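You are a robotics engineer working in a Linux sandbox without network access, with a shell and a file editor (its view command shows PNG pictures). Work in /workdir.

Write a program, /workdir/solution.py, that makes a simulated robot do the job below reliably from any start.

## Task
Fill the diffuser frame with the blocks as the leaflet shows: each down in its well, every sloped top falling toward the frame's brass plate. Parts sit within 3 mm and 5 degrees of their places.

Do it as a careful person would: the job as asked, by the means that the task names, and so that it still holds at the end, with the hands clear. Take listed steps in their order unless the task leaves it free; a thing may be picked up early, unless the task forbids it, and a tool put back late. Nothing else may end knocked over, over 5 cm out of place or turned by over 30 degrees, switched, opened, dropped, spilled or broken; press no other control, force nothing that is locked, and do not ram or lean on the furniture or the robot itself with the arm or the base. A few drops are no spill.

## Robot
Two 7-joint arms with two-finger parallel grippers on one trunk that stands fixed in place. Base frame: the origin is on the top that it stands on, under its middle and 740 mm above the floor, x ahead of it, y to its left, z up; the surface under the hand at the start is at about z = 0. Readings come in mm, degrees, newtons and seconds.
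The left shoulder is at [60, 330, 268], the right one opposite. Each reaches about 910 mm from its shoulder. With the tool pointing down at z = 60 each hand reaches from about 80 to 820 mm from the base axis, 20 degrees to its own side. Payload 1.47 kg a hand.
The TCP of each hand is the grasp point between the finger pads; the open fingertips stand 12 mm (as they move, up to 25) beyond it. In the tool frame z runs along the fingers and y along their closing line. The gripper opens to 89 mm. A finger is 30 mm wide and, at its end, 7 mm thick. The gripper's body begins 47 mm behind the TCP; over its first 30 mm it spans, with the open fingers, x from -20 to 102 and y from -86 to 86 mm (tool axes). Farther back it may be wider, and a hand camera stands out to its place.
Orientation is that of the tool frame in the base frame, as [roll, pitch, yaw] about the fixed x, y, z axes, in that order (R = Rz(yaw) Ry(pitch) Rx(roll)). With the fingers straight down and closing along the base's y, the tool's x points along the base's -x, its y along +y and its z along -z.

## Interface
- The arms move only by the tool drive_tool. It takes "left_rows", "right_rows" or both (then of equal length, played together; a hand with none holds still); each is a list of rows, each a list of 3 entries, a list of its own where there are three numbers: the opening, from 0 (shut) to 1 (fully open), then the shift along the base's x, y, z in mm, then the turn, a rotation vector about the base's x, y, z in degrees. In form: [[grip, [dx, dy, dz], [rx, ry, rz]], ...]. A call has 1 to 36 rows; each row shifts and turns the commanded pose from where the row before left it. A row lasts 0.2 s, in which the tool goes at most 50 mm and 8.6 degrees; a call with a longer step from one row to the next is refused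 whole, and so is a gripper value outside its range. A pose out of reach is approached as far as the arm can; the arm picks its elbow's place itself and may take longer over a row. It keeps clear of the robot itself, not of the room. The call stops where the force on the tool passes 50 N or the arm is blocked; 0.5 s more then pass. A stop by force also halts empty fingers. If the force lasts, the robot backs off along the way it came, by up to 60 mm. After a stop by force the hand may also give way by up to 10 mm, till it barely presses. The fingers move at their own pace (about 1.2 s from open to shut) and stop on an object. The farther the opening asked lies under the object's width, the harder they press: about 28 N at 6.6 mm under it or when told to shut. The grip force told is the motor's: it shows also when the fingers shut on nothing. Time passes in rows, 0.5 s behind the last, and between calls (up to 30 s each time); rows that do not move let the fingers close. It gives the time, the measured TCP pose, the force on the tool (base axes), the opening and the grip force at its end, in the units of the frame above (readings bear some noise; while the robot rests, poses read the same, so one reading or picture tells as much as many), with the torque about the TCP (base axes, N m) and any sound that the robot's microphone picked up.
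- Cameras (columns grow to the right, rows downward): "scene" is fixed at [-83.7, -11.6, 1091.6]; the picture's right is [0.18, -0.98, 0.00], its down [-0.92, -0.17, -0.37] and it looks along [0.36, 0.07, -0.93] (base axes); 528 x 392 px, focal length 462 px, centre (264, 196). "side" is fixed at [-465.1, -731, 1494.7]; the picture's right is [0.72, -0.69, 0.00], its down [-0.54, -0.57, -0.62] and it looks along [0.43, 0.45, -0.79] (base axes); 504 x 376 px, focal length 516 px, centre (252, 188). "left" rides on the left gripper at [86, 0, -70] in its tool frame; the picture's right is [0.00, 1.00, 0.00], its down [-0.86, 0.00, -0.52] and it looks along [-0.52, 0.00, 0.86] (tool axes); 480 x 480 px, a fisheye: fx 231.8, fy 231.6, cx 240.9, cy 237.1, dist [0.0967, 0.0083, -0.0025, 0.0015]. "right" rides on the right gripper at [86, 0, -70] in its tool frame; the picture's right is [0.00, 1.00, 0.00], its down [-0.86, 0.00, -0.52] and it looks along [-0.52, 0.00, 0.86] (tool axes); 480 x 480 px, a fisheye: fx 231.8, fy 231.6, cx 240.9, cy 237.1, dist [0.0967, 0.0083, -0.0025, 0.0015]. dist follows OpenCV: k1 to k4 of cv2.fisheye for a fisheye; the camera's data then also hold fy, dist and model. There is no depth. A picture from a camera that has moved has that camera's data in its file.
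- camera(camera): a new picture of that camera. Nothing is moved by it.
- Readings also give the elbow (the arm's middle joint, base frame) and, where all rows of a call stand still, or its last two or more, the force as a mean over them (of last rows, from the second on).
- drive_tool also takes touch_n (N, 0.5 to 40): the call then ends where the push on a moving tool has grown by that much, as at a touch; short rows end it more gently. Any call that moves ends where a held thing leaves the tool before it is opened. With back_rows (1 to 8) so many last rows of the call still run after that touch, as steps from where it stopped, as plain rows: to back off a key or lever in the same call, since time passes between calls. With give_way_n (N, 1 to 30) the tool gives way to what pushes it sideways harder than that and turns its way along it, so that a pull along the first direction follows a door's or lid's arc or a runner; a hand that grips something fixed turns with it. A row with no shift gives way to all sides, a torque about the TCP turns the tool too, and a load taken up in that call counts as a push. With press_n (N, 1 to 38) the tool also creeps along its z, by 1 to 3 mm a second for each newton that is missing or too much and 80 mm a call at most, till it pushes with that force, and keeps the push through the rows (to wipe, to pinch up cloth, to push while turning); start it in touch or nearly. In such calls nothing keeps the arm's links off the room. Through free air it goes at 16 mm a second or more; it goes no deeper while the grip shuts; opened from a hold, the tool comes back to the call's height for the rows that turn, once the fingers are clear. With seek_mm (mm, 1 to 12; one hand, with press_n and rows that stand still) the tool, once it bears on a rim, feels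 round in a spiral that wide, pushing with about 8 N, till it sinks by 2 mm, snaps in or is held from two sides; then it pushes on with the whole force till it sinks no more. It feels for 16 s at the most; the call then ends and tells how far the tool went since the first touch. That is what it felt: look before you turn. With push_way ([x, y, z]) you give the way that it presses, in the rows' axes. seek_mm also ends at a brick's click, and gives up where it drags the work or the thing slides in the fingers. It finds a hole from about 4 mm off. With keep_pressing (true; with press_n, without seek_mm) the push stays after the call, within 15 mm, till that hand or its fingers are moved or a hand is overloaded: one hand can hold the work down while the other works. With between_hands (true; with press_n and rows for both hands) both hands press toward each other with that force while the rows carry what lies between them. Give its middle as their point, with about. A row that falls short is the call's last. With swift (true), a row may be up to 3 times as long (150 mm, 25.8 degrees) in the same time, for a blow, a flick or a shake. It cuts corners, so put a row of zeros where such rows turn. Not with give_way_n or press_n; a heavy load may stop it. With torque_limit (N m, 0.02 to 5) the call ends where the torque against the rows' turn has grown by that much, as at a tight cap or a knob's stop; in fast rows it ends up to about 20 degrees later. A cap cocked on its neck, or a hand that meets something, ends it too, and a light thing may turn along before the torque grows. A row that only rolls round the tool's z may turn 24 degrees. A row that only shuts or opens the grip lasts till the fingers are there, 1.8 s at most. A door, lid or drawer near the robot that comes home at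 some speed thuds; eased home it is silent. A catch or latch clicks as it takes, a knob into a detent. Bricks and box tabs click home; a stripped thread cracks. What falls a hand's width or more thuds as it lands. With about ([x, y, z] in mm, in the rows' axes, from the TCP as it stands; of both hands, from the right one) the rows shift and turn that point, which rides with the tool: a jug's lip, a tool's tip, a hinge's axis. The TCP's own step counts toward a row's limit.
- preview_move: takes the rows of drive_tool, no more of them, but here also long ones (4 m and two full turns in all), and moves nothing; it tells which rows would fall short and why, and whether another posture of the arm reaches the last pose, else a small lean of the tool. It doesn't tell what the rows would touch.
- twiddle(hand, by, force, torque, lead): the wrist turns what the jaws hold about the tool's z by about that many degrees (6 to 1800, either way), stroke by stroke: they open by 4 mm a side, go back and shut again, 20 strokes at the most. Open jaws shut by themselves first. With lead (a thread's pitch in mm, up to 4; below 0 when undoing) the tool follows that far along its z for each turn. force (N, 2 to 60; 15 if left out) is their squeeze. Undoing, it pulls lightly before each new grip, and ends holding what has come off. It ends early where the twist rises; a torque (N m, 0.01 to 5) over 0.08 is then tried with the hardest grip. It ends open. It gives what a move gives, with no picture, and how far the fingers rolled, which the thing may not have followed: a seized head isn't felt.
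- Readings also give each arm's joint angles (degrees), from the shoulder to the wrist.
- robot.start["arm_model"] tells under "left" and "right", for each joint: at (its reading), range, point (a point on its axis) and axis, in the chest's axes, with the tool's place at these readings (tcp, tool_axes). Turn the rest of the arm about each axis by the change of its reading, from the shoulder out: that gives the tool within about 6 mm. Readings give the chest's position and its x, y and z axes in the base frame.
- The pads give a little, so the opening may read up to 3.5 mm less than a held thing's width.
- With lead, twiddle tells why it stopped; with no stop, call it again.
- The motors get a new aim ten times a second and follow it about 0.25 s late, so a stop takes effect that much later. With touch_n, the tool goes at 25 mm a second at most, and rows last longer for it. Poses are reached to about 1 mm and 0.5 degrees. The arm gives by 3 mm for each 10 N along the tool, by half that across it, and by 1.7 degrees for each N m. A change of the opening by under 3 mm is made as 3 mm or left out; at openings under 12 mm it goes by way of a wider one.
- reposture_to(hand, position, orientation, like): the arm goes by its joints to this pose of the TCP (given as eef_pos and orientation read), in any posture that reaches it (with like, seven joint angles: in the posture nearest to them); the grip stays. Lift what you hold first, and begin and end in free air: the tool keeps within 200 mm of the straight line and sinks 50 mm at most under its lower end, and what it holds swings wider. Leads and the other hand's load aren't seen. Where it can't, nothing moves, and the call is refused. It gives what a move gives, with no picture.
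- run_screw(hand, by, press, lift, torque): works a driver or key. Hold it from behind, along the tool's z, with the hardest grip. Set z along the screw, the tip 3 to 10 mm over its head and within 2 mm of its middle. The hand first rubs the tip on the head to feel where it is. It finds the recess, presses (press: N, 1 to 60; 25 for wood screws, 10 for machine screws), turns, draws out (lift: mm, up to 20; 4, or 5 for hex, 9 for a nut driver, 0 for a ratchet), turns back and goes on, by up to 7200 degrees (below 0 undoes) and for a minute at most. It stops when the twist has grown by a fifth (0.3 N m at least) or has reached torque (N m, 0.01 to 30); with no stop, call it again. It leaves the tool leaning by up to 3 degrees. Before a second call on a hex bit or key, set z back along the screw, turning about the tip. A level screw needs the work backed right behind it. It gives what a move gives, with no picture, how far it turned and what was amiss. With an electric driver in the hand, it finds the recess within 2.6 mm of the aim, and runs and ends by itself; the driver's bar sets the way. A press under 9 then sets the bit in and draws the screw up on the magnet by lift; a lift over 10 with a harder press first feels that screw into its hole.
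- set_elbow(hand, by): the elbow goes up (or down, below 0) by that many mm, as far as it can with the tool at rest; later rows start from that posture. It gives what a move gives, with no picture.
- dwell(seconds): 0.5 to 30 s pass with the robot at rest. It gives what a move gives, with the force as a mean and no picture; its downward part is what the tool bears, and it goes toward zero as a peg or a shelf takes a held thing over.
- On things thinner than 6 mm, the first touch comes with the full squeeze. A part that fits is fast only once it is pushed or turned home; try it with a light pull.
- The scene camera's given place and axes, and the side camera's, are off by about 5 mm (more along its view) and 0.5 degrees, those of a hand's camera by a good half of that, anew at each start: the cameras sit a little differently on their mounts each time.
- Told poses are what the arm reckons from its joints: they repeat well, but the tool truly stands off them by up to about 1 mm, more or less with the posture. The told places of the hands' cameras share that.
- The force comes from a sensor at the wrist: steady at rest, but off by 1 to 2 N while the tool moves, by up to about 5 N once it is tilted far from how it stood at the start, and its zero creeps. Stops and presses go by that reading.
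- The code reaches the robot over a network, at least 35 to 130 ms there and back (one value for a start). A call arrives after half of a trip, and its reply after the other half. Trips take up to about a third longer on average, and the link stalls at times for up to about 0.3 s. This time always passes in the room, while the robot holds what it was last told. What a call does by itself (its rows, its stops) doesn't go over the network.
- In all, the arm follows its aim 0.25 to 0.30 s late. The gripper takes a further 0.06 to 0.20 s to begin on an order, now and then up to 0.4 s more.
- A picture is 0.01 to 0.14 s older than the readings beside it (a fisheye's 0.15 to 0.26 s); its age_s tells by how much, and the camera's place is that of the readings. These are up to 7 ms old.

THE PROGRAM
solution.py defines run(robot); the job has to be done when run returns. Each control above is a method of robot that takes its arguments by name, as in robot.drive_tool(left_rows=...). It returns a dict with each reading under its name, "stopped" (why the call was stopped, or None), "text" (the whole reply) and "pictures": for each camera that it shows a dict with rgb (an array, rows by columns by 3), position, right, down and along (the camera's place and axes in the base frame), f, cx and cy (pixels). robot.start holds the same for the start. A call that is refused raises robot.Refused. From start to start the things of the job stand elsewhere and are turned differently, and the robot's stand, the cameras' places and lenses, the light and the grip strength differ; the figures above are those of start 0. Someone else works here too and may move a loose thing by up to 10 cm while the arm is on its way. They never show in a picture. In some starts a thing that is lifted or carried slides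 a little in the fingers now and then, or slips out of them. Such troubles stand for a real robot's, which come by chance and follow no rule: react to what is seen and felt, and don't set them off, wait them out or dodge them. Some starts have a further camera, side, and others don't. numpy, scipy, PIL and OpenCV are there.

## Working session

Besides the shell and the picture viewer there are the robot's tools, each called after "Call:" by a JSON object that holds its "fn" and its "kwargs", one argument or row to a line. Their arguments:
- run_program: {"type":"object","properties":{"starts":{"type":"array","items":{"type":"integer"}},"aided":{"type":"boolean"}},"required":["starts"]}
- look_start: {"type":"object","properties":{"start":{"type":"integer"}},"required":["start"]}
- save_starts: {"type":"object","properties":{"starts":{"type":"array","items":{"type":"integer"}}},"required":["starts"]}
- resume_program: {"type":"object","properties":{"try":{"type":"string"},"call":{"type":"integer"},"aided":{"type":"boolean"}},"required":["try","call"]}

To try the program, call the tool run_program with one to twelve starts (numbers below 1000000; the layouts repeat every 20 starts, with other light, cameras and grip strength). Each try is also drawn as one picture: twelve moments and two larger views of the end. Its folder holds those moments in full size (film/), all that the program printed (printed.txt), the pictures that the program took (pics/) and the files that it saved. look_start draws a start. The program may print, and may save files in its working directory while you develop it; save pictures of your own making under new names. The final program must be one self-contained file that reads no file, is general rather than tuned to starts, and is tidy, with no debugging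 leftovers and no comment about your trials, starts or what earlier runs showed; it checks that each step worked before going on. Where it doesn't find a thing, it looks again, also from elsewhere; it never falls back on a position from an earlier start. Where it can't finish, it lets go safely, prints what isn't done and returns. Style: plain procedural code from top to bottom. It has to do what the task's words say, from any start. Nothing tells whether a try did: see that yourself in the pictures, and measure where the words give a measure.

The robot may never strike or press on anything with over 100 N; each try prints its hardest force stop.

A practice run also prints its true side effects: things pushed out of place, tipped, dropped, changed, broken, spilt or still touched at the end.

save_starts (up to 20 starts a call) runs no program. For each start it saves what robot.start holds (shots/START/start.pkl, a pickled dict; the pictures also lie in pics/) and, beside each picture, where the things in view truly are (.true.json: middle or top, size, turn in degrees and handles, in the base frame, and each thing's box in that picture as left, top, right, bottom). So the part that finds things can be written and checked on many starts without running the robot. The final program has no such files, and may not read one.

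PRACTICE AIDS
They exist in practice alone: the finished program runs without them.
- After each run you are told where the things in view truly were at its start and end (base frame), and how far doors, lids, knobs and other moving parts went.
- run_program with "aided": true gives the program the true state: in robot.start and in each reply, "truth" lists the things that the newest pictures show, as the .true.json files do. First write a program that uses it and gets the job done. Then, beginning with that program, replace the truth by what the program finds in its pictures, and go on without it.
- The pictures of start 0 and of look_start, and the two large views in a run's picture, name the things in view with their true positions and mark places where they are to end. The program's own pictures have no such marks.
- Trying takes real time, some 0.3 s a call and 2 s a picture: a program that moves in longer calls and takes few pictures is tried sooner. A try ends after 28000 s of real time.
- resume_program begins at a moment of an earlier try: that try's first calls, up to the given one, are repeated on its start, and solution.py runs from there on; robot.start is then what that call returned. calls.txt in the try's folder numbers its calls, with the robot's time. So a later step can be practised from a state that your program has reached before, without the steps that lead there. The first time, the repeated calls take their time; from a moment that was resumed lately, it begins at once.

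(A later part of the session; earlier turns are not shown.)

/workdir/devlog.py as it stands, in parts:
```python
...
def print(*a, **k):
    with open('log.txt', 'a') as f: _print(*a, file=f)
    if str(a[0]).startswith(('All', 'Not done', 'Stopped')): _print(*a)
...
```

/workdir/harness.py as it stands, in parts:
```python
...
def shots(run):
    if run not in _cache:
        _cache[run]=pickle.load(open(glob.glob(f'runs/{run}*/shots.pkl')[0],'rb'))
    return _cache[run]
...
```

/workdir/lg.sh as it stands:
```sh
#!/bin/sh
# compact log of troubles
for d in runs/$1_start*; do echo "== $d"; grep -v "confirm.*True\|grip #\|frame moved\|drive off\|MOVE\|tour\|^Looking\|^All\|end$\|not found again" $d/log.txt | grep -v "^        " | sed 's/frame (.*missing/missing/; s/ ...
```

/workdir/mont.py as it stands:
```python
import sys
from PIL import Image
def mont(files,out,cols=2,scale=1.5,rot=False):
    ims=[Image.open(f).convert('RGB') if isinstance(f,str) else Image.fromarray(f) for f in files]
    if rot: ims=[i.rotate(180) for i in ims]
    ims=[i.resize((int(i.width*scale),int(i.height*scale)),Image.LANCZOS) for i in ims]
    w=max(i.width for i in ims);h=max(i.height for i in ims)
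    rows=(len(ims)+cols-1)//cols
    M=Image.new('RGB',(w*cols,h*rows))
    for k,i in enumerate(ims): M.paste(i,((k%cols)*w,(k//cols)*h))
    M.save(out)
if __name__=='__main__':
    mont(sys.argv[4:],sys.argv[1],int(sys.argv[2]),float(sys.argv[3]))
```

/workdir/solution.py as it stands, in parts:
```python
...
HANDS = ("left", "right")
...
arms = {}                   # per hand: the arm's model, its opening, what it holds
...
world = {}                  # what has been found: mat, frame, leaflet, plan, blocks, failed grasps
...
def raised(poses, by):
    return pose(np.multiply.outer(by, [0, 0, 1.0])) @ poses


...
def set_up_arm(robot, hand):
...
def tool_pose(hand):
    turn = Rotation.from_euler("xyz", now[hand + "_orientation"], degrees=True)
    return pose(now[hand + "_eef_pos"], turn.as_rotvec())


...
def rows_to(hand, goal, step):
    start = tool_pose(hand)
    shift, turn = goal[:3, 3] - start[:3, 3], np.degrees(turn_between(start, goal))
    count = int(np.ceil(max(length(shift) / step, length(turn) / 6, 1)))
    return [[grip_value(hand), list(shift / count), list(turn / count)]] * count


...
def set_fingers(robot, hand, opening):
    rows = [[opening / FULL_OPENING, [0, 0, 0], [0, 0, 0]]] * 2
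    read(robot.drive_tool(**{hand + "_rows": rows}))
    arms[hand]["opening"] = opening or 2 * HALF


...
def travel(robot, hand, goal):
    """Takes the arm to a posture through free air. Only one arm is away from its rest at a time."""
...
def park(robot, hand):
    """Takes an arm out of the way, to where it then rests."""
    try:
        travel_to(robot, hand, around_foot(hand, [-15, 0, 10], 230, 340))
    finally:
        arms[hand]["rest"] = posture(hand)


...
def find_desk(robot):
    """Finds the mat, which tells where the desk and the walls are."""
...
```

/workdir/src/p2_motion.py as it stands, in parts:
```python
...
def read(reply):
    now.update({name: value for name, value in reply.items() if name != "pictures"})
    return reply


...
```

Call:
{"fn": "run_program", "kwargs": {
  "starts": [15,19,13,17,11,29,32,36],
  "aided": true
}}

```text
start 15: the program ran to its end; ended at 912 s after 488 calls; force stops 0; side effects: none; picture: runs/013_start15/film.png
truly, at the start (base frame, mm): diffuser block middle [224.0, -93.0, 31.0], turned -94.0 degrees; diffuser block middle [319.0, 382.0, 44.0], turned 89.0 degrees; diffuser block middle [319.0, -178.0, 56.0], turned 6.0 degrees; diffuser block middle [319.0, 297.0, 31.0], turned -175.0 degrees; diffuser block middle [178.0, -2.0, 44.0], turned -146.0 degrees; diffuser block middle [405.0, -85.0, 44.0], turned 156.0 degrees; diffuser block middle [228.0, -351.0, 61.0], turned 134.0 degrees; diffuser block middle [224.0, 382.0, 31.0], turned -93.0 degrees; diffuser block middle [414.0, 382.0, 69.0], turned -6.0 degrees; diffuser block middle [414.0, -178.0, 56.0], turned -177.0 degrees; diffuser block middle [319.0, 467.0, 56.0], turned -94.0 degrees; diffuser block middle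 [224.0, 297.0, 31.0], turned -174.0 degrees; diffuser block middle [179.0, -252.0, 69.0], turned -168.0 degrees; diffuser block middle [171.0, 502.0, 44.0], turned 76.0 degrees; diffuser block middle [319.0, -93.0, 31.0], turned -180.0 degrees; diffuser leaflet middle [580.0, 60.0, 133.0], turned -91.0 degrees
truly, at the end (base frame, mm): diffuser block middle [283.0, 57.0, 43.0], turned -90.0 degrees; diffuser block middle [328.0, 192.0, 56.0], turned -90.0 degrees; diffuser block middle [329.0, 12.0, 68.0], turned -90.0 degrees; diffuser block middle [283.0, 192.0, 43.0], turned -90.0 degrees; diffuser block middle [284.0, 12.0, 56.0], turned -90.0 degrees; diffuser block middle [374.0, 58.0, 56.0], turned -90.0 degrees; diffuser block middle [374.0, 102.0, 81.0], turned -90.0 degrees; diffuser block middle [328.0, 102.0, 43.0], turned -90.0 degrees; diffuser block middle [329.0, 147.0, 81.0], turned -90.0 degrees; diffuser block middle [284.0, 103.0, 68.0], turned -90.0 degrees; diffuser block middle [373.0, 193.0, 68.0], turned -90.0 degrees; diffuser block middle [374.0, 147.0, 43.0], turned -90.0 degrees; diffuser block middle [329.0, 57.0, 81.0], turned -89.0 degrees; diffuser block middle [284.0, 147.0, 56.0], turned -90.0 degrees; diffuser block middle [374.0, 12.0, 43.0], turned -90.0 degrees; diffuser frame middle [328.0, 102.0, 22.0], turned -90.0 degrees
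All blocks are in their wells.

start 19: the program ran to its end; ended at 1298 s after 678 calls; force stops 0; side effects: none; picture: runs/013_start19/film.png
truly, at the start (base frame, mm): diffuser block middle [274.0, -143.0, 31.0], turned -94.0 degrees; diffuser block middle [369.0, 332.0, 44.0], turned 89.0 degrees; diffuser block middle [369.0, -228.0, 56.0], turned 6.0 degrees; diffuser block middle [369.0, 247.0, 31.0], turned -175.0 degrees; diffuser block middle [369.0, -313.0, 44.0], turned -90.0 degrees; diffuser block middle [454.0, -117.0, 44.0], turned 79.0 degrees; diffuser block middle [241.0, -354.0, 69.0], turned 21.0 degrees; diffuser block middle [274.0, 332.0, 31.0], turned -93.0 degrees; diffuser block middle [464.0, 332.0, 69.0], turned -6.0 degrees; diffuser block middle [464.0, -228.0, 56.0], turned -177.0 degrees; diffuser block middle [369.0, 417.0, 56.0], turned -94.0 degrees; diffuser block middle [274.0, 247.0, 31.0], turned -174.0 degrees; diffuser block middle [143.0, -257.0, 61.0], turned 178.0 degrees; diffuser block middle [170.0, 430.0, 20.0], turned -82.0 degrees; diffuser block middle [369.0, -143.0, 31.0], turned -180.0 degrees; diffuser leaflet middle [633.0, 149.0, 133.0], turned -89.0 degrees
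truly, at the end (base frame, mm): diffuser block middle [334.0, 7.0, 43.0], turned -90.0 degrees; diffuser block middle [379.0, 143.0, 56.0], turned -90.0 degrees; diffuser block middle [380.0, -38.0, 68.0], turned -90.0 degrees; diffuser block middle [334.0, 142.0, 43.0], turned -90.0 degrees; diffuser block middle [334.0, -38.0, 56.0], turned -90.0 degrees; diffuser block middle [425.0, 7.0, 56.0], turned -90.0 degrees; diffuser block middle [424.0, 51.0, 81.0], turned -90.0 degrees; diffuser block middle [424.0, 97.0, 43.0], turned -90.0 degrees; diffuser block middle [380.0, 97.0, 81.0], turned -90.0 degrees; diffuser block middle [334.0, 52.0, 68.0], turned -90.0 degrees; diffuser block middle [424.0, 143.0, 68.0], turned -90.0 degrees; diffuser block middle [380.0, 52.0, 43.0], turned -90.0 degrees; diffuser block middle [379.0, 7.0, 81.0], turned -90.0 degrees; diffuser block middle [334.0, 97.0, 56.0], turned -90.0 degrees; diffuser block middle [424.0, -39.0, 43.0], turned -90.0 degrees
All blocks are in their wells.

start 13: the program ran to its end; ended at 1051 s after 562 calls; force stops 0; side effects: none; picture: runs/013_start13/film.png
truly, at the start (base frame, mm): diffuser block middle [224.0, -93.0, 31.0], turned -94.0 degrees; diffuser block middle [319.0, 382.0, 44.0], turned 89.0 degrees; diffuser block middle [188.0, -32.0, 56.0], turned -84.0 degrees; diffuser block middle [319.0, 297.0, 31.0], turned -175.0 degrees; diffuser block middle [319.0, -263.0, 44.0], turned -90.0 degrees; diffuser block middle [425.0, -76.0, 44.0], turned 73.0 degrees; diffuser block middle [83.0, -173.0, 20.0], turned 67.0 degrees; diffuser block middle [224.0, 382.0, 31.0], turned -93.0 degrees; diffuser block middle [414.0, 382.0, 69.0], turned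 -6.0 degrees; diffuser block middle [414.0, -178.0, 56.0], turned -177.0 degrees; diffuser block middle [319.0, 467.0, 56.0], turned -94.0 degrees; diffuser block middle [224.0, 297.0, 31.0], turned -174.0 degrees; diffuser block middle [224.0, -263.0, 69.0], turned 173.0 degrees; diffuser block middle [195.0, 452.0, 44.0], turned -172.0 degrees; diffuser block middle [319.0, -93.0, 31.0], turned -180.0 degrees; diffuser leaflet middle [574.0, 102.0, 133.0], turned -90.0 degrees
truly, at the end (base frame, mm): diffuser block middle [284.0, 57.0, 43.0], turned -90.0 degrees; diffuser block middle [329.0, 193.0, 56.0], turned -90.0 degrees; diffuser block middle [329.0, 12.0, 68.0], turned -90.0 degrees; diffuser block middle [284.0, 192.0, 43.0], turned -90.0 degrees; diffuser block middle [374.0, 57.0, 56.0], turned -90.0 degrees; diffuser block middle [284.0, 12.0, 56.0], turned -90.0 degrees; diffuser block middle [374.0, 103.0, 81.0], turned -90.0 degrees; diffuser block middle [330.0, 102.0, 43.0], turned -90.0 degrees; diffuser block middle [329.0, 147.0, 81.0], turned -90.0 degrees; diffuser block middle [284.0, 103.0, 68.0], turned -90.0 degrees; diffuser block middle [374.0, 193.0, 68.0], turned -90.0 degrees; diffuser block middle [375.0, 147.0, 43.0], turned -90.0 degrees; diffuser block middle [330.0, 57.0, 81.0], turned -90.0 degrees; diffuser block middle [284.0, 148.0, 56.0], turned -90.0 degrees; diffuser block middle [374.0, 12.0, 43.0], turned -90.0 degrees; diffuser frame middle [329.0, 102.0, 22.0], turned -90.0 degrees
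All blocks are in their wells.

start 17: the program ran to its end; ended at 1054 s after 570 calls; force stops 0; side effects: none; picture: runs/013_start17/film.png
truly, at the start (base frame, mm): diffuser block middle [274.0, -93.0, 31.0], turned -94.0 degrees; diffuser block middle [163.0, 516.0, 20.0], turned 112.0 degrees; diffuser block middle [369.0, -178.0, 56.0], turned 6.0 degrees; diffuser block middle [369.0, 297.0, 31.0], turned -175.0 degrees; diffuser block middle [369.0, -263.0, 44.0], turned -90.0 degrees; diffuser block middle [461.0, -73.0, 44.0], turned 3.0 degrees; diffuser block middle [142.0, -103.0, 20.0], turned 89.0 degrees; diffuser block middle [274.0, 382.0, 31.0], turned -93.0 degrees; diffuser block middle [464.0, 382.0, 69.0], turned -6.0 degrees; diffuser block middle [464.0, -178.0, 56.0], turned -177.0 degrees; diffuser block middle [369.0, 467.0, 56.0], turned -94.0 degrees; diffuser block middle [274.0, 297.0, 31.0], turned -174.0 degrees; diffuser block middle [229.0, -272.0, 69.0], turned 46.0 degrees; diffuser block middle [216.0, 449.0, 44.0], turned 64.0 degrees; diffuser block middle [369.0, -93.0, 31.0], turned -180.0 degrees; diffuser leaflet middle [624.0, 102.0, 133.0], turned -90.0 degrees
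truly, at the end (base frame, mm): diffuser block middle [334.0, 56.0, 43.0], turned -90.0 degrees; diffuser block middle [334.0, 148.0, 56.0], turned -90.0 degrees; diffuser block middle [379.0, 12.0, 68.0], turned -90.0 degrees; diffuser block middle [333.0, 193.0, 43.0], turned -90.0 degrees; diffuser block middle [333.0, 12.0, 56.0], turned -90.0 degrees; diffuser block middle [425.0, 58.0, 56.0], turned -90.0 degrees; diffuser block middle [424.0, 102.0, 81.0], turned -90.0 degrees; diffuser block middle [379.0, 102.0, 43.0], turned -90.0 degrees; diffuser block middle [379.0, 147.0, 81.0], turned -90.0 degrees; diffuser block middle [334.0, 102.0, 68.0], turned -90.0 degrees; diffuser block middle [424.0, 193.0, 68.0], turned -90.0 degrees; diffuser block middle [424.0, 147.0, 43.0], turned -90.0 degrees; diffuser block middle [379.0, 56.0, 81.0], turned -90.0 degrees; diffuser block middle [379.0, 192.0, 56.0], turned -90.0 degrees; diffuser block middle [425.0, 12.0, 43.0], turned -90.0 degrees; diffuser frame middle [379.0, 102.0, 22.0], turned -90.0 degrees
All blocks are in their wells.

start 11: the program ran to its end; ended at 1036 s after 548 calls; force stops 0; side effects: none; picture: runs/013_start11/film.png
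truly, at the start (base frame, mm): diffuser block middle [274.0, -243.0, 31.0], turned -94.0 degrees; diffuser block middle [369.0, 232.0, 44.0], turned 89.0 degrees; diffuser block middle [369.0, -328.0, 56.0], turned 6.0 degrees; diffuser block middle [369.0, 147.0, 31.0], turned -175.0 degrees; diffuser block middle [369.0, -413.0, 44.0], turned -90.0 degrees; diffuser block middle [476.0, -215.0, 44.0], turned -20.0 degrees; diffuser block middle [221.0, -345.0, 69.0], turned 17.0 degrees; diffuser block middle [274.0, 232.0, 31.0], turned -93.0 degrees; diffuser block middle [464.0, 232.0, 69.0], turned -6.0 degrees; diffuser block middle [464.0, -328.0, 56.0], turned -177.0 degrees; diffuser block middle [255.0, 361.0, 56.0], turned -118.0 degrees; diffuser block middle [274.0, 147.0, 31.0], turned -174.0 degrees; diffuser block middle [131.0, -487.0, 61.0], turned -26.0 degrees; diffuser block middle [150.0, 226.0, 20.0], turned 86.0 degrees; diffuser block middle [369.0, -243.0, 31.0], turned -180.0 degrees; diffuser leaflet middle [631.0, -37.0, 133.0], turned -89.0 degrees
truly, at the end (base frame, mm): diffuser block middle [333.0, -94.0, 43.0], turned -90.0 degrees; diffuser block middle [378.0, 42.0, 56.0], turned -90.0 degrees; diffuser block middle [380.0, -138.0, 68.0], turned -90.0 degrees; diffuser block middle [333.0, 43.0, 43.0], turned -90.0 degrees; diffuser block middle [334.0, -138.0, 56.0], turned -90.0 degrees; diffuser block middle [425.0, -93.0, 56.0], turned -90.0 degrees; diffuser block middle [425.0, -48.0, 81.0], turned -90.0 degrees; diffuser block middle [379.0, -48.0, 43.0], turned -90.0 degrees; diffuser block middle [380.0, -3.0, 81.0], turned -90.0 degrees; diffuser block middle [334.0, -47.0, 68.0], turned -90.0 degrees; diffuser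 block middle [424.0, 42.0, 68.0], turned -90.0 degrees; diffuser block middle [424.0, -3.0, 43.0], turned -90.0 degrees; diffuser block middle [379.0, -93.0, 81.0], turned -91.0 degrees; diffuser block middle [334.0, -2.0, 56.0], turned -90.0 degrees; diffuser block middle [425.0, -139.0, 43.0], turned -90.0 degrees
All blocks are in their wells.

start 29: the program ran to its end; ended at 1465 s after 809 calls; force stops 0; side effects: none; picture: runs/013_start29/film.png
truly, at the start (base frame, mm): diffuser block middle [224.0, -93.0, 31.0], turned -94.0 degrees; diffuser block middle [319.0, 382.0, 44.0], turned 89.0 degrees; diffuser block middle [319.0, -178.0, 56.0], turned 6.0 degrees; diffuser block middle [319.0, 297.0, 31.0], turned -175.0 degrees; diffuser block middle [122.0, -2.0, 20.0], turned -118.0 degrees; diffuser block middle [431.0, -70.0, 44.0], turned -70.0 degrees; diffuser block middle [74.0, -207.0, 20.0], turned 6.0 degrees; diffuser block middle [224.0, 382.0, 31.0], turned -93.0 degrees; diffuser block middle [414.0, 382.0, 69.0], turned -6.0 degrees; diffuser block middle [414.0, -178.0, 56.0], turned -177.0 degrees; diffuser block middle [319.0, 467.0, 56.0], turned -94.0 degrees; diffuser block middle [224.0, 297.0, 31.0], turned -174.0 degrees; diffuser block middle [283.0, -351.0, 61.0], turned 167.0 degrees; diffuser block middle [168.0, 515.0, 44.0], turned 92.0 degrees; diffuser block middle [319.0, -93.0, 31.0], turned -180.0 degrees; diffuser leaflet middle [574.0, 102.0, 133.0], turned -90.0 degrees
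truly, at the end (base frame, mm): diffuser block middle [284.0, 57.0, 43.0], turned -90.0 degrees; diffuser block middle [330.0, 193.0, 56.0], turned -90.0 degrees; diffuser block middle [329.0, 12.0, 68.0], turned -90.0 degrees; diffuser block middle [284.0, 192.0, 43.0], turned -90.0 degrees; diffuser block middle [284.0, 11.0, 56.0], turned -90.0 degrees; diffuser block middle [374.0, 57.0, 56.0], turned -90.0 degrees; diffuser block middle [74.0, -207.0, 20.0], turned 6.0 degrees; diffuser block middle [329.0, 102.0, 43.0], turned -90.0 degrees; diffuser block middle [329.0, 147.0, 81.0], turned -90.0 degrees; diffuser block middle [284.0, 102.0, 68.0], turned -89.0 degrees; diffuser block middle [374.0, 193.0, 68.0], turned -90.0 degrees; diffuser block middle [374.0, 147.0, 43.0], turned -90.0 degrees; diffuser block middle [329.0, 56.0, 81.0], turned -90.0 degrees; diffuser block middle [283.0, 147.0, 56.0], turned -89.0 degrees; diffuser block middle [374.0, 11.0, 43.0], turned -90.0 degrees; diffuser frame middle [329.0, 102.0, 22.0], turned -90.0 degrees
Stopped: no way found for the right arm
Not done: these blocks are not in their wells: 1 blue.

start 32: the program ran to its end; ended at 1053 s after 568 calls; force stops 0; side effects: none; picture: runs/013_start32/film.png
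truly, at the start (base frame, mm): diffuser block middle [224.0, -143.0, 31.0], turned -94.0 degrees; diffuser block middle [192.0, 394.0, 44.0], turned 173.0 degrees; diffuser block middle [319.0, -228.0, 56.0], turned 6.0 degrees; diffuser block middle [319.0, 247.0, 31.0], turned -175.0 degrees; diffuser block middle [319.0, -313.0, 44.0], turned -90.0 degrees; diffuser block middle [420.0, -129.0, 44.0], turned -52.0 degrees; diffuser block middle [13.0, -227.0, 61.0], turned -139.0 degrees; diffuser block middle [224.0, 332.0, 31.0], turned -93.0 degrees; diffuser block middle [414.0, 332.0, 69.0], turned -6.0 degrees; diffuser block middle [104.0, -91.0, 20.0], turned 59.0 degrees; diffuser block middle [319.0, 417.0, 56.0], turned -94.0 degrees; diffuser block middle [224.0, 247.0, 31.0], turned -174.0 degrees; diffuser block middle [87.0, -147.0, 20.0], turned 38.0 degrees; diffuser block middle [195.0, 462.0, 44.0], turned -54.0 degrees; diffuser block middle [319.0, -143.0, 31.0], turned -180.0 degrees; diffuser leaflet middle [582.0, 45.0, 133.0], turned -90.0 degrees
truly, at the end (base frame, mm): diffuser block middle [283.0, 7.0, 43.0], turned -90.0 degrees; diffuser block middle [329.0, 142.0, 56.0], turned -90.0 degrees; diffuser block middle [329.0, -38.0, 68.0], turned -90.0 degrees; diffuser block middle [283.0, 142.0, 43.0], turned -90.0 degrees; diffuser block middle [284.0, -38.0, 56.0], turned -90.0 degrees; diffuser block middle [375.0, 8.0, 56.0], turned -90.0 degrees; diffuser block middle [375.0, 52.0, 81.0], turned -90.0 degrees; diffuser block middle [328.0, 52.0, 43.0], turned -90.0 degrees; diffuser block middle [329.0, 97.0, 81.0], turned -90.0 degrees; diffuser block middle [284.0, 53.0, 68.0], turned -90.0 degrees; diffuser block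 middle [374.0, 143.0, 68.0], turned -90.0 degrees; diffuser block middle [374.0, 97.0, 43.0], turned -90.0 degrees; diffuser block middle [329.0, 7.0, 81.0], turned -90.0 degrees; diffuser block middle [284.0, 98.0, 56.0], turned -90.0 degrees; diffuser block middle [375.0, -39.0, 43.0], turned -90.0 degrees
All blocks are in their wells.

start 36: the program ran to its end; ended at 1111 s after 586 calls; force stops 0; side effects: none; picture: runs/013_start36/film.png
truly, at the start (base frame, mm): diffuser block middle [224.0, -93.0, 31.0], turned -94.0 degrees; diffuser block middle [193.0, 578.0, 20.0], turned 12.0 degrees; diffuser block middle [319.0, -178.0, 56.0], turned 6.0 degrees; diffuser block middle [319.0, 297.0, 31.0], turned -175.0 degrees; diffuser block middle [319.0, -263.0, 44.0], turned -90.0 degrees; diffuser block middle [414.0, -93.0, 44.0], turned 2.0 degrees; diffuser block middle [175.0, -170.0, 69.0], turned -130.0 degrees; diffuser block middle [224.0, 382.0, 31.0], turned -93.0 degrees; diffuser block middle [414.0, 382.0, 69.0], turned -6.0 degrees; diffuser block middle [414.0, -178.0, 56.0], turned -177.0 degrees; diffuser block middle [319.0, 467.0, 56.0], turned -94.0 degrees; diffuser block middle [224.0, 297.0, 31.0], turned -174.0 degrees; diffuser block middle [187.0, -305.0, 69.0], turned 151.0 degrees; diffuser block middle [184.0, 454.0, 44.0], turned -24.0 degrees; diffuser block middle [319.0, -93.0, 31.0], turned -180.0 degrees; diffuser leaflet middle [574.0, 102.0, 133.0], turned -90.0 degrees
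truly, at the end (base frame, mm): diffuser block middle [283.0, 57.0, 43.0], turned -90.0 degrees; diffuser block middle [284.0, 147.0, 56.0], turned -90.0 degrees; diffuser block middle [329.0, 12.0, 68.0], turned -90.0 degrees; diffuser block middle [284.0, 192.0, 43.0], turned -90.0 degrees; diffuser block middle [284.0, 12.0, 56.0], turned -90.0 degrees; diffuser block middle [374.0, 58.0, 56.0], turned -90.0 degrees; diffuser block middle [329.0, 57.0, 81.0], turned -90.0 degrees; diffuser block middle [329.0, 102.0, 43.0], turned -90.0 degrees; diffuser block middle [330.0, 147.0, 81.0], turned -90.0 degrees; diffuser block middle [284.0, 103.0, 68.0], turned -90.0 degrees; diffuser block middle [374.0, 193.0, 68.0], turned -90.0 degrees; diffuser block middle [375.0, 147.0, 43.0], turned -90.0 degrees; diffuser block middle [375.0, 102.0, 81.0], turned -90.0 degrees; diffuser block middle [328.0, 192.0, 56.0], turned -90.0 degrees; diffuser block middle [374.0, 12.0, 43.0], turned -90.0 degrees; diffuser frame middle [329.0, 102.0, 22.0], turned -90.0 degrees
All blocks are in their wells.
```

```bash
cd /workdir; ./lg.sh 013 | grep -v "survey done.*missing \[0, 0, 0, 0\]" | awk '!s[substr($0,12,60)]++ || /^==/' ; grep "MOVE blue\|REFUSED" runs/013_start29/log.txt | awk '!s[substr($0,12)]++' | cut -c1-260 | tail -12
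```

```text
== runs/013_start11
== runs/013_start13
[ 354| 399]    GONE #43 yellow (425.1 -75.2 43.4) yaw 72.5 tilt 0.0  | true [347.0, -62.0, 44.0] yaw 79.0 tilt 0 err [78.1, -13.2, -0.6]
[ 354| 399] GET CLEAR right Trouble('the yellow block or one near it is not where it was')
[ 707| 694]    REPOSTURE None [63.0, 3.0, -0.0, 110.0, 0.0, 67.0, 153.0] [45.0, 3.0, 18.0, 110.0, -1.0, 68.0, 153.0]
== runs/013_start15
[ 632| 619]    REPOSTURE None [63.0, 2.0, 0.0, 110.0, 0.0, 67.0, 152.0] [44.0, 2.0, 19.0, 110.0, -1.0, 68.0, 153.0]
== runs/013_start17
[ 128| 234] GET CLEAR left Trouble('the block slipped out of the left hand')
== runs/013_start19
[ 272| 336]    REPOSTURE  the held thing left the tool;  [33.0, -7.0, -0.0, 125.0, -0.0, 62.0, 33.0] [32.0, -7.0, 0.0, 124.0, 0.0, 62.0, 32.0]
[ 275| 336] GET CLEAR left Trouble('the left arm stopped on its way:  the held thing left the tool; ')
[ 930| 886]    REPOSTURE None [54.0, -1.0, 0.0, 114.0, 0.0, 67.0, 144.0] [37.0, -1.0, 17.0, 114.0, 0.0, 67.0, 144.0]
[1080| 981] GET CLEAR right Trouble('the right hand did not get down: out of reach')
== runs/013_start29
[ 305| 363] GET CLEAR left Trouble('the left hand stopped on its way up: stopped in row 10 (left hand): the held thing left the tool; ')
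[ 833| 821]    REPOSTURE None [63.0, 2.0, -0.0, 110.0, 0.0, 67.0, 153.0] [47.0, 2.0, 16.0, 110.0, -1.0, 68.0, 153.0]
[1180|1075] GET CLEAR right Trouble('no way found for the right arm')
[1332|1171]    REFUSED reposture_to it found no way there; nothing moved {'position': [69.0, -206.0, 218.0], 'like': [121.0, -52.0, 18.0, 163.0, -17.0
Stopped: no way found for the right arm
Not done: these blocks are not in their wells: 1 blue.
== runs/013_start32
== runs/013_start36
[ 521| 579]    GONE #58 yellow (193.2 578.0 20.0) yaw 11.6 tilt 90.0  | true [222.0, 588.0, 20.0] yaw 10.0 tilt 90 err [-28.8, -10.0, -0.0]
[ 521| 579] GET CLEAR left Trouble('the yellow block or one near it is not where it was')
[ 912| 876] MOVE blue left (412.7 382.1 68.4) yaw -6.0 tilt 0.0 lean 0>0 along depth 46 open 60 cost -4.5 -> (-1, 0)
[ 958| 908] MOVE blue right (283.4 -350.8 60.4) yaw 167.0 tilt 0.0 lean 0>0 along depth 46 open 60 cost -4.1 -> (1, 0)
[1012| 944] MOVE blue right (74.1 -206.4 20.0) yaw -88.3 tilt 90.0 lean 45>45 along depth 34 open 60 cost -2.9 -> (332.8 -154.0 8.0) yaw 0.0 tilt 0.0
[1085| 998] MOVE blue right (74.8 -206.6 20.0) yaw -102.7 tilt 90.0 lean 30>60 along depth 22 open 60 cost -2.1 -> (332.8 -154.0 8.0) yaw 0.0 tilt 0.0
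[1170|1054] MOVE blue right (74.3 -206.7 20.0) yaw -89.3 tilt 90.0 lean 74>16 along depth 36 open 60 cost -2.1 -> (332.8 -154.0 8.0) yaw 0.0 tilt 0.0
[1241|1116] MOVE blue right (74.7 -206.6 20.0) yaw -86.9 tilt 90.0 lean 45>45 along depth 34 open 60 cost -1.4 -> (332.8 -154.0 8.0) yaw 0.0 tilt 0.0
[1321|1167] MOVE blue right (75.2 -206.7 20.0) yaw -132.6 tilt 90.0 lean 45>45 along depth 65 open 60 cost -0.9 -> (332.8 -154.0 8.0) yaw 0.0 tilt 0.0
[1332|1171]    REFUSED reposture_to it found no way there; nothing moved {'position': [69.0, -206.0, 218.0], 'like': [121.0, -52.0, 18.0, 163.0, -17.0, 101.0, 136.0]} [-14.0, -49.0, -0.0, 137.0, -0.0, 92.0, 1.0]
[1378|1208] MOVE blue right (74.4 -206.5 20.0) yaw -107.3 tilt 90.0 lean 30>60 along depth 22 open 60 cost -0.6 -> (332.8 -154.0 8.0) yaw 0.0 tilt 0.0
[1455|1257] MOVE blue right (74.8 -206.6 20.0) yaw -84.5 tilt 90.0 lean 74>16 along depth 36 open 60 cost -0.6 -> (332.8 -154.0 8.0) yaw 0.0 tilt 0.0
```

```bash
cd /workdir; f() { awk -v a=$2 -v b=$3 '{t=substr($0,2,4)+0} t>=a && t<=b' runs/013_start$1/log.txt | grep -v "tour\|survey" | sed 's/ | true.*err/ err/' | cut -c1-175; echo; }; f 29 1012 1330; f 19 1055 1082; cat > t_dbg.py <<'E'
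exec(open('harness.py').read())
for run in ('013_start29','013_start19'):
  S=shots(run)
  for k,sh in enumerate(S):
    h=sh['cam']
    if h=='right' and sh['now']['t']>1012 and sh['now']['t']<1110 and sh['now']['right_gripper_width']<70: print(run,k,round(sh['now']['t']),sh['now'][h+'_eef_pos'],sh['now'][h+'_joint angles'])
E
python t_dbg.py
```

```text
[1012| 940]    confirm #110 True blue None (328.7 54.4 80.8) yaw -89.6 tilt 0.0 score 0.70 n 53 rolled [0.43]  err [-0.3, -1.6, -0.2]
[1012| 944] MOVE blue right (74.1 -206.4 20.0) yaw -88.3 tilt 90.0 lean 45>45 along depth 34 open 60 cost -2.9 -> (332.8 -154.0 8.0) yaw 0.0 tilt 0.0
[1022| 949]    confirm #111 True blue None (74.8 -207.8 20.0) yaw -88.6 tilt 90.0 score 0.85 n 74 rolled [0.66]  err [0.8, -0.8, -0.0]
[1030| 954]    confirm #112 True blue None (74.9 -207.7 20.0) yaw -95.8 tilt 90.0 score 0.84 n 148 rolled [0.69]  err [0.9, -0.7, -0.0]
[1033| 955] GET CLEAR right Trouble('the right hand did not get down: out of reach')
[1085| 998] MOVE blue right (74.8 -206.6 20.0) yaw -102.7 tilt 90.0 lean 30>60 along depth 22 open 60 cost -2.1 -> (332.8 -154.0 8.0) yaw 0.0 tilt 0.0
[1105|1007]    confirm #125 True blue None (72.8 -207.8 20.0) yaw -94.2 tilt 90.0 score 0.75 n 102 rolled [0.58]  err [-1.2, -0.8, -0.0]
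[1113|1011]    confirm #126 True blue None (72.7 -207.7 20.0) yaw -90.6 tilt 90.0 score 0.57 n 204 rolled [0.47]  err [-1.3, -0.7, -0.0]
[1116|1012] GET CLEAR right Trouble('the right hand did not get down: out of reach')
[1170|1054] MOVE blue right (74.3 -206.7 20.0) yaw -89.3 tilt 90.0 lean 74>16 along depth 36 open 60 cost -2.1 -> (332.8 -154.0 8.0) yaw 0.0 tilt 0.0
[1180|1075] GET CLEAR right Trouble('no way found for the right arm')
[1241|1116] MOVE blue right (74.7 -206.6 20.0) yaw -86.9 tilt 90.0 lean 45>45 along depth 34 open 60 cost -1.4 -> (332.8 -154.0 8.0) yaw 0.0 tilt 0.0
[1257|1122]    confirm #151 True blue None (74.9 -207.8 20.0) yaw -86.5 tilt 90.0 score 0.86 n 74 rolled [0.67]  err [0.9, -0.8, -0.0]
[1265|1126]    confirm #152 True blue None (74.7 -207.6 20.0) yaw -102.5 tilt 90.0 score 0.83 n 148 rolled [0.68]  err [0.7, -0.6, -0.0]
[1267|1127] GET CLEAR right Trouble('the right hand did not get down: out of reach')
[1321|1167] MOVE blue right (75.2 -206.7 20.0) yaw -132.6 tilt 90.0 lean 45>45 along depth 65 open 60 cost -0.9 -> (332.8 -154.0 8.0) yaw 0.0 tilt 0.0

[1056| 965]    confirm #112 True blue None (379.7 95.9 80.7) yaw -90.0 tilt 0.0 score 0.75 n 78 rolled [0.47]  err [-0.3, -1.1, -0.3]
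[1056| 970] MOVE blue right (143.1 -257.2 60.4) yaw 178.3 tilt 0.0 lean 16>16 along depth 36 open 60 cost -2.4 -> (1, 0)
[1068| 975]    confirm #113 True blue None (143.2 -257.8 60.4) yaw 178.3 tilt 0.0 score 0.80 n 102 rolled [0.64]  err [0.2, -0.8, -0.6]
[1076| 979]    confirm #114 True blue None (143.1 -257.9 60.4) yaw 178.3 tilt 0.0 score 0.78 n 204 rolled [0.63]  err [0.1, -0.9, -0.6]
[1080| 981] GET CLEAR right Trouble('the right hand did not get down: out of reach')

013_start29 111 1022 [37.1, -202.4, 221.9] [136.2, -42.5, 7.9, 157.8, -18.5, 102.8, 148.0]
013_start29 112 1030 [38.0, -203.9, 79.6] [132.7, -21.4, 9.6, 170.4, -20.7, 70.9, 160.7]
013_start29 113 1041 [227.6, -496.3, 293.1] [-45.9, -49.4, 0.8, 145.4, 0.5, 84.1, -38.5]
013_start29 114 1045 [398.3, -192.0, 300.1] [22.1, -22.0, -0.1, 126.8, 0.3, 75.3, 30.2]
013_start29 115 1048 [241.3, -46.4, 278.7] [55.3, -27.7, 1.7, 134.8, 0.9, 72.9, 17.5]
013_start29 116 1050 [290.0, 125.6, 219.8] [59.3, 8.2, 4.1, 108.3, -0.8, 63.6, -10.9]
013_start29 117 1054 [338.7, 94.2, 189.1] [52.7, 9.2, 4.2, 112.3, -0.8, 58.4, -113.6]
013_start29 118 1060 [273.8, 136.1, 250.8] [61.2, 11.3, -2.2, 99.2, 14.9, 75.4, 71.9]
013_start29 125 1105 [30.3, -201.9, 224.4] [149.9, -56.0, -8.7, 159.0, -21.1, 103.8, -27.1]
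013_start19 113 1068 [148.4, -257.6, 291.0] [79.0, -76.4, -25.8, 149.1, -10.4, 110.0, 71.8]
013_start19 114 1076 [148.6, -257.4, 161.2] [75.9, -89.5, -43.4, 170.0, -28.4, 102.0, 73.1]
013_start19 115 1086 [227.1, -496.6, 292.3] [-45.9, -49.5, 0.5, 145.5, 0.6, 84.0, -38.8]
013_start19 116 1090 [397.9, -191.2, 300.0] [22.5, -22.2, -0.1, 127.0, 0.0, 75.0, 30.9]
013_start19 117 1093 [241.8, -46.5, 279.1] [55.5, -27.5, 1.4, 134.5, 0.9, 73.1, 17.4]
013_start19 118 1096 [341.7, 76.4, 219.7] [56.9, 5.2, -1.7, 112.1, 0.3, 62.8, -19.3]
013_start19 119 1101 [389.7, 46.4, 189.2] [46.4, 8.1, 2.5, 113.7, -0.3, 58.4, -122.1]
013_start19 120 1107 [324.2, 88.3, 250.9] [53.7, 9.2, -2.3, 101.6, 14.0, 76.7, 64.5]
```

```bash
cd /workdir; cat src/p*.py > solution.py; cat >> solution.py <<'E'

def run(robot):
    world.update(blocks=[], failed=[], tours=0)
    read(robot.start)
    for hand in HANDS: set_up_arm(robot, hand)
    find_desk(robot)
    for hand in HANDS: park(robot, hand)
    print(np.degrees(arms['right']['limits']).round(0).tolist())
    for q, z in (([136.2, -42.5, 7.9, 157.8, -18.5, 102.8, 148.0], 30), ([149.9, -56.0, -8.7, 159.0, -21.1, 103.8, -27.1], 30), ([79.0, -76.4, -25.8, 149.1, -10.4, 110.0, 71.8], 100)):
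        travel(robot, 'right', np.radians(q))
        set_fingers(robot, 'right', 60)
        tool = tool_pose('right')
        rows = rows_to('right', raised(tool, z - tool[2, 3]), 10)
        r = robot.preview_move(right_rows=rows)
        print(len(rows), {k: v for k, v in r.items() if k in ('stopped',)}, list(r)[:30], r['text'][:900])
E
```

```text
(no output)
```

Call:
{"fn": "run_program", "kwargs": {
  "starts": [29],
  "aided": true
}}

```text
start 29: the program crashed; ended at 20 s after 13 calls; force stops 0; side effects: none; picture: runs/014_start29/film.png
truly, at the start (base frame, mm): diffuser block middle [224.0, -93.0, 31.0], turned -94.0 degrees; diffuser block middle [319.0, 382.0, 44.0], turned 89.0 degrees; diffuser block middle [319.0, -178.0, 56.0], turned 6.0 degrees; diffuser block middle [319.0, 297.0, 31.0], turned -175.0 degrees; diffuser block middle [122.0, -2.0, 20.0], turned -118.0 degrees; diffuser block middle [431.0, -70.0, 44.0], turned -70.0 degrees; diffuser block middle [74.0, -207.0, 20.0], turned 6.0 degrees; diffuser block middle [224.0, 382.0, 31.0], turned -93.0 degrees; diffuser block middle [414.0, 382.0, 69.0], turned -6.0 degrees; diffuser block middle [414.0, -178.0, 56.0], turned -177.0 degrees; diffuser block middle [319.0, 467.0, 56.0], turned -94.0 degrees; diffuser block middle [224.0, 297.0, 31.0], turned -174.0 degrees; diffuser block middle [283.0, -351.0, 61.0], turned 167.0 degrees; diffuser block middle [168.0, 515.0, 44.0], turned 92.0 degrees; diffuser block middle [319.0, -93.0, 31.0], turned -180.0 degrees; diffuser leaflet middle [574.0, 102.0, 133.0], turned -90.0 degrees
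truly, at the end (base frame, mm): diffuser block middle [224.0, -93.0, 31.0], turned -94.0 degrees; diffuser block middle [319.0, 382.0, 44.0], turned 89.0 degrees; diffuser block middle [319.0, -178.0, 56.0], turned 6.0 degrees; diffuser block middle [319.0, 297.0, 31.0], turned -175.0 degrees; diffuser block middle [122.0, -2.0, 20.0], turned -118.0 degrees; diffuser block middle [431.0, -70.0, 44.0], turned -70.0 degrees; diffuser block middle [74.0, -207.0, 20.0], turned 6.0 degrees; diffuser block middle [224.0, 382.0, 31.0], turned -93.0 degrees; diffuser block middle [414.0, 382.0, 69.0], turned -6.0 degrees; diffuser block middle [414.0, -178.0, 56.0], turned -177.0 degrees; diffuser block middle [319.0, 467.0, 56.0], turned -94.0 degrees; diffuser block middle [224.0, 297.0, 31.0], turned -174.0 degrees; diffuser block middle [283.0, -351.0, 61.0], turned 167.0 degrees; diffuser block middle [168.0, 515.0, 44.0], turned 92.0 degrees; diffuser block middle [319.0, -93.0, 31.0], turned -180.0 degrees; diffuser frame middle [328.0, 102.0, 22.0], turned -90.0 degrees
[[-175.0, -116.0, -175.0, -3.0, -175.0, -95.0, -175.0], [175.0, 118.0, 175.0, 181.0, 175.0, 178.0, 175.0]]
20 {'stopped': None} ['stopped', 'text', 'right hand would fall short', 'truth', 'pictures'] right hand would fall short: row 18, 19, 20 (row 18: the arm would meet the robot's body; short by 8.0 mm and 0.0 degrees; no clear posture reaches the last pose from here; it does with the tool turned by [-1.0, -15.0, 0.0] degrees about the base axes)
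20 {'stopped': None} ['stopped', 'text', 'right hand would fall short', 'truth', 'pictures'] right hand would fall short: row 18, 19, 20 (row 18: the arm would meet the robot's body; short by 5.0 mm and 0.0 degrees; no clear posture reaches the last pose from here; it does with the tool turned by [-13.0, 1.0, -8.0] degrees about the base axes)
Traceback (most recent call last):
  File "solution.py", line 1739, in run
    travel(robot, 'right', np.radians(q))
    ~~~~~~^^^^^^^^^^^^^^^^^^^^^^^^^^^^^^^
  File "solution.py", line 535, in travel
    raise Trouble(f"no way found for the {hand} arm")
<run_path>.Trouble: no way found for the right arm
```

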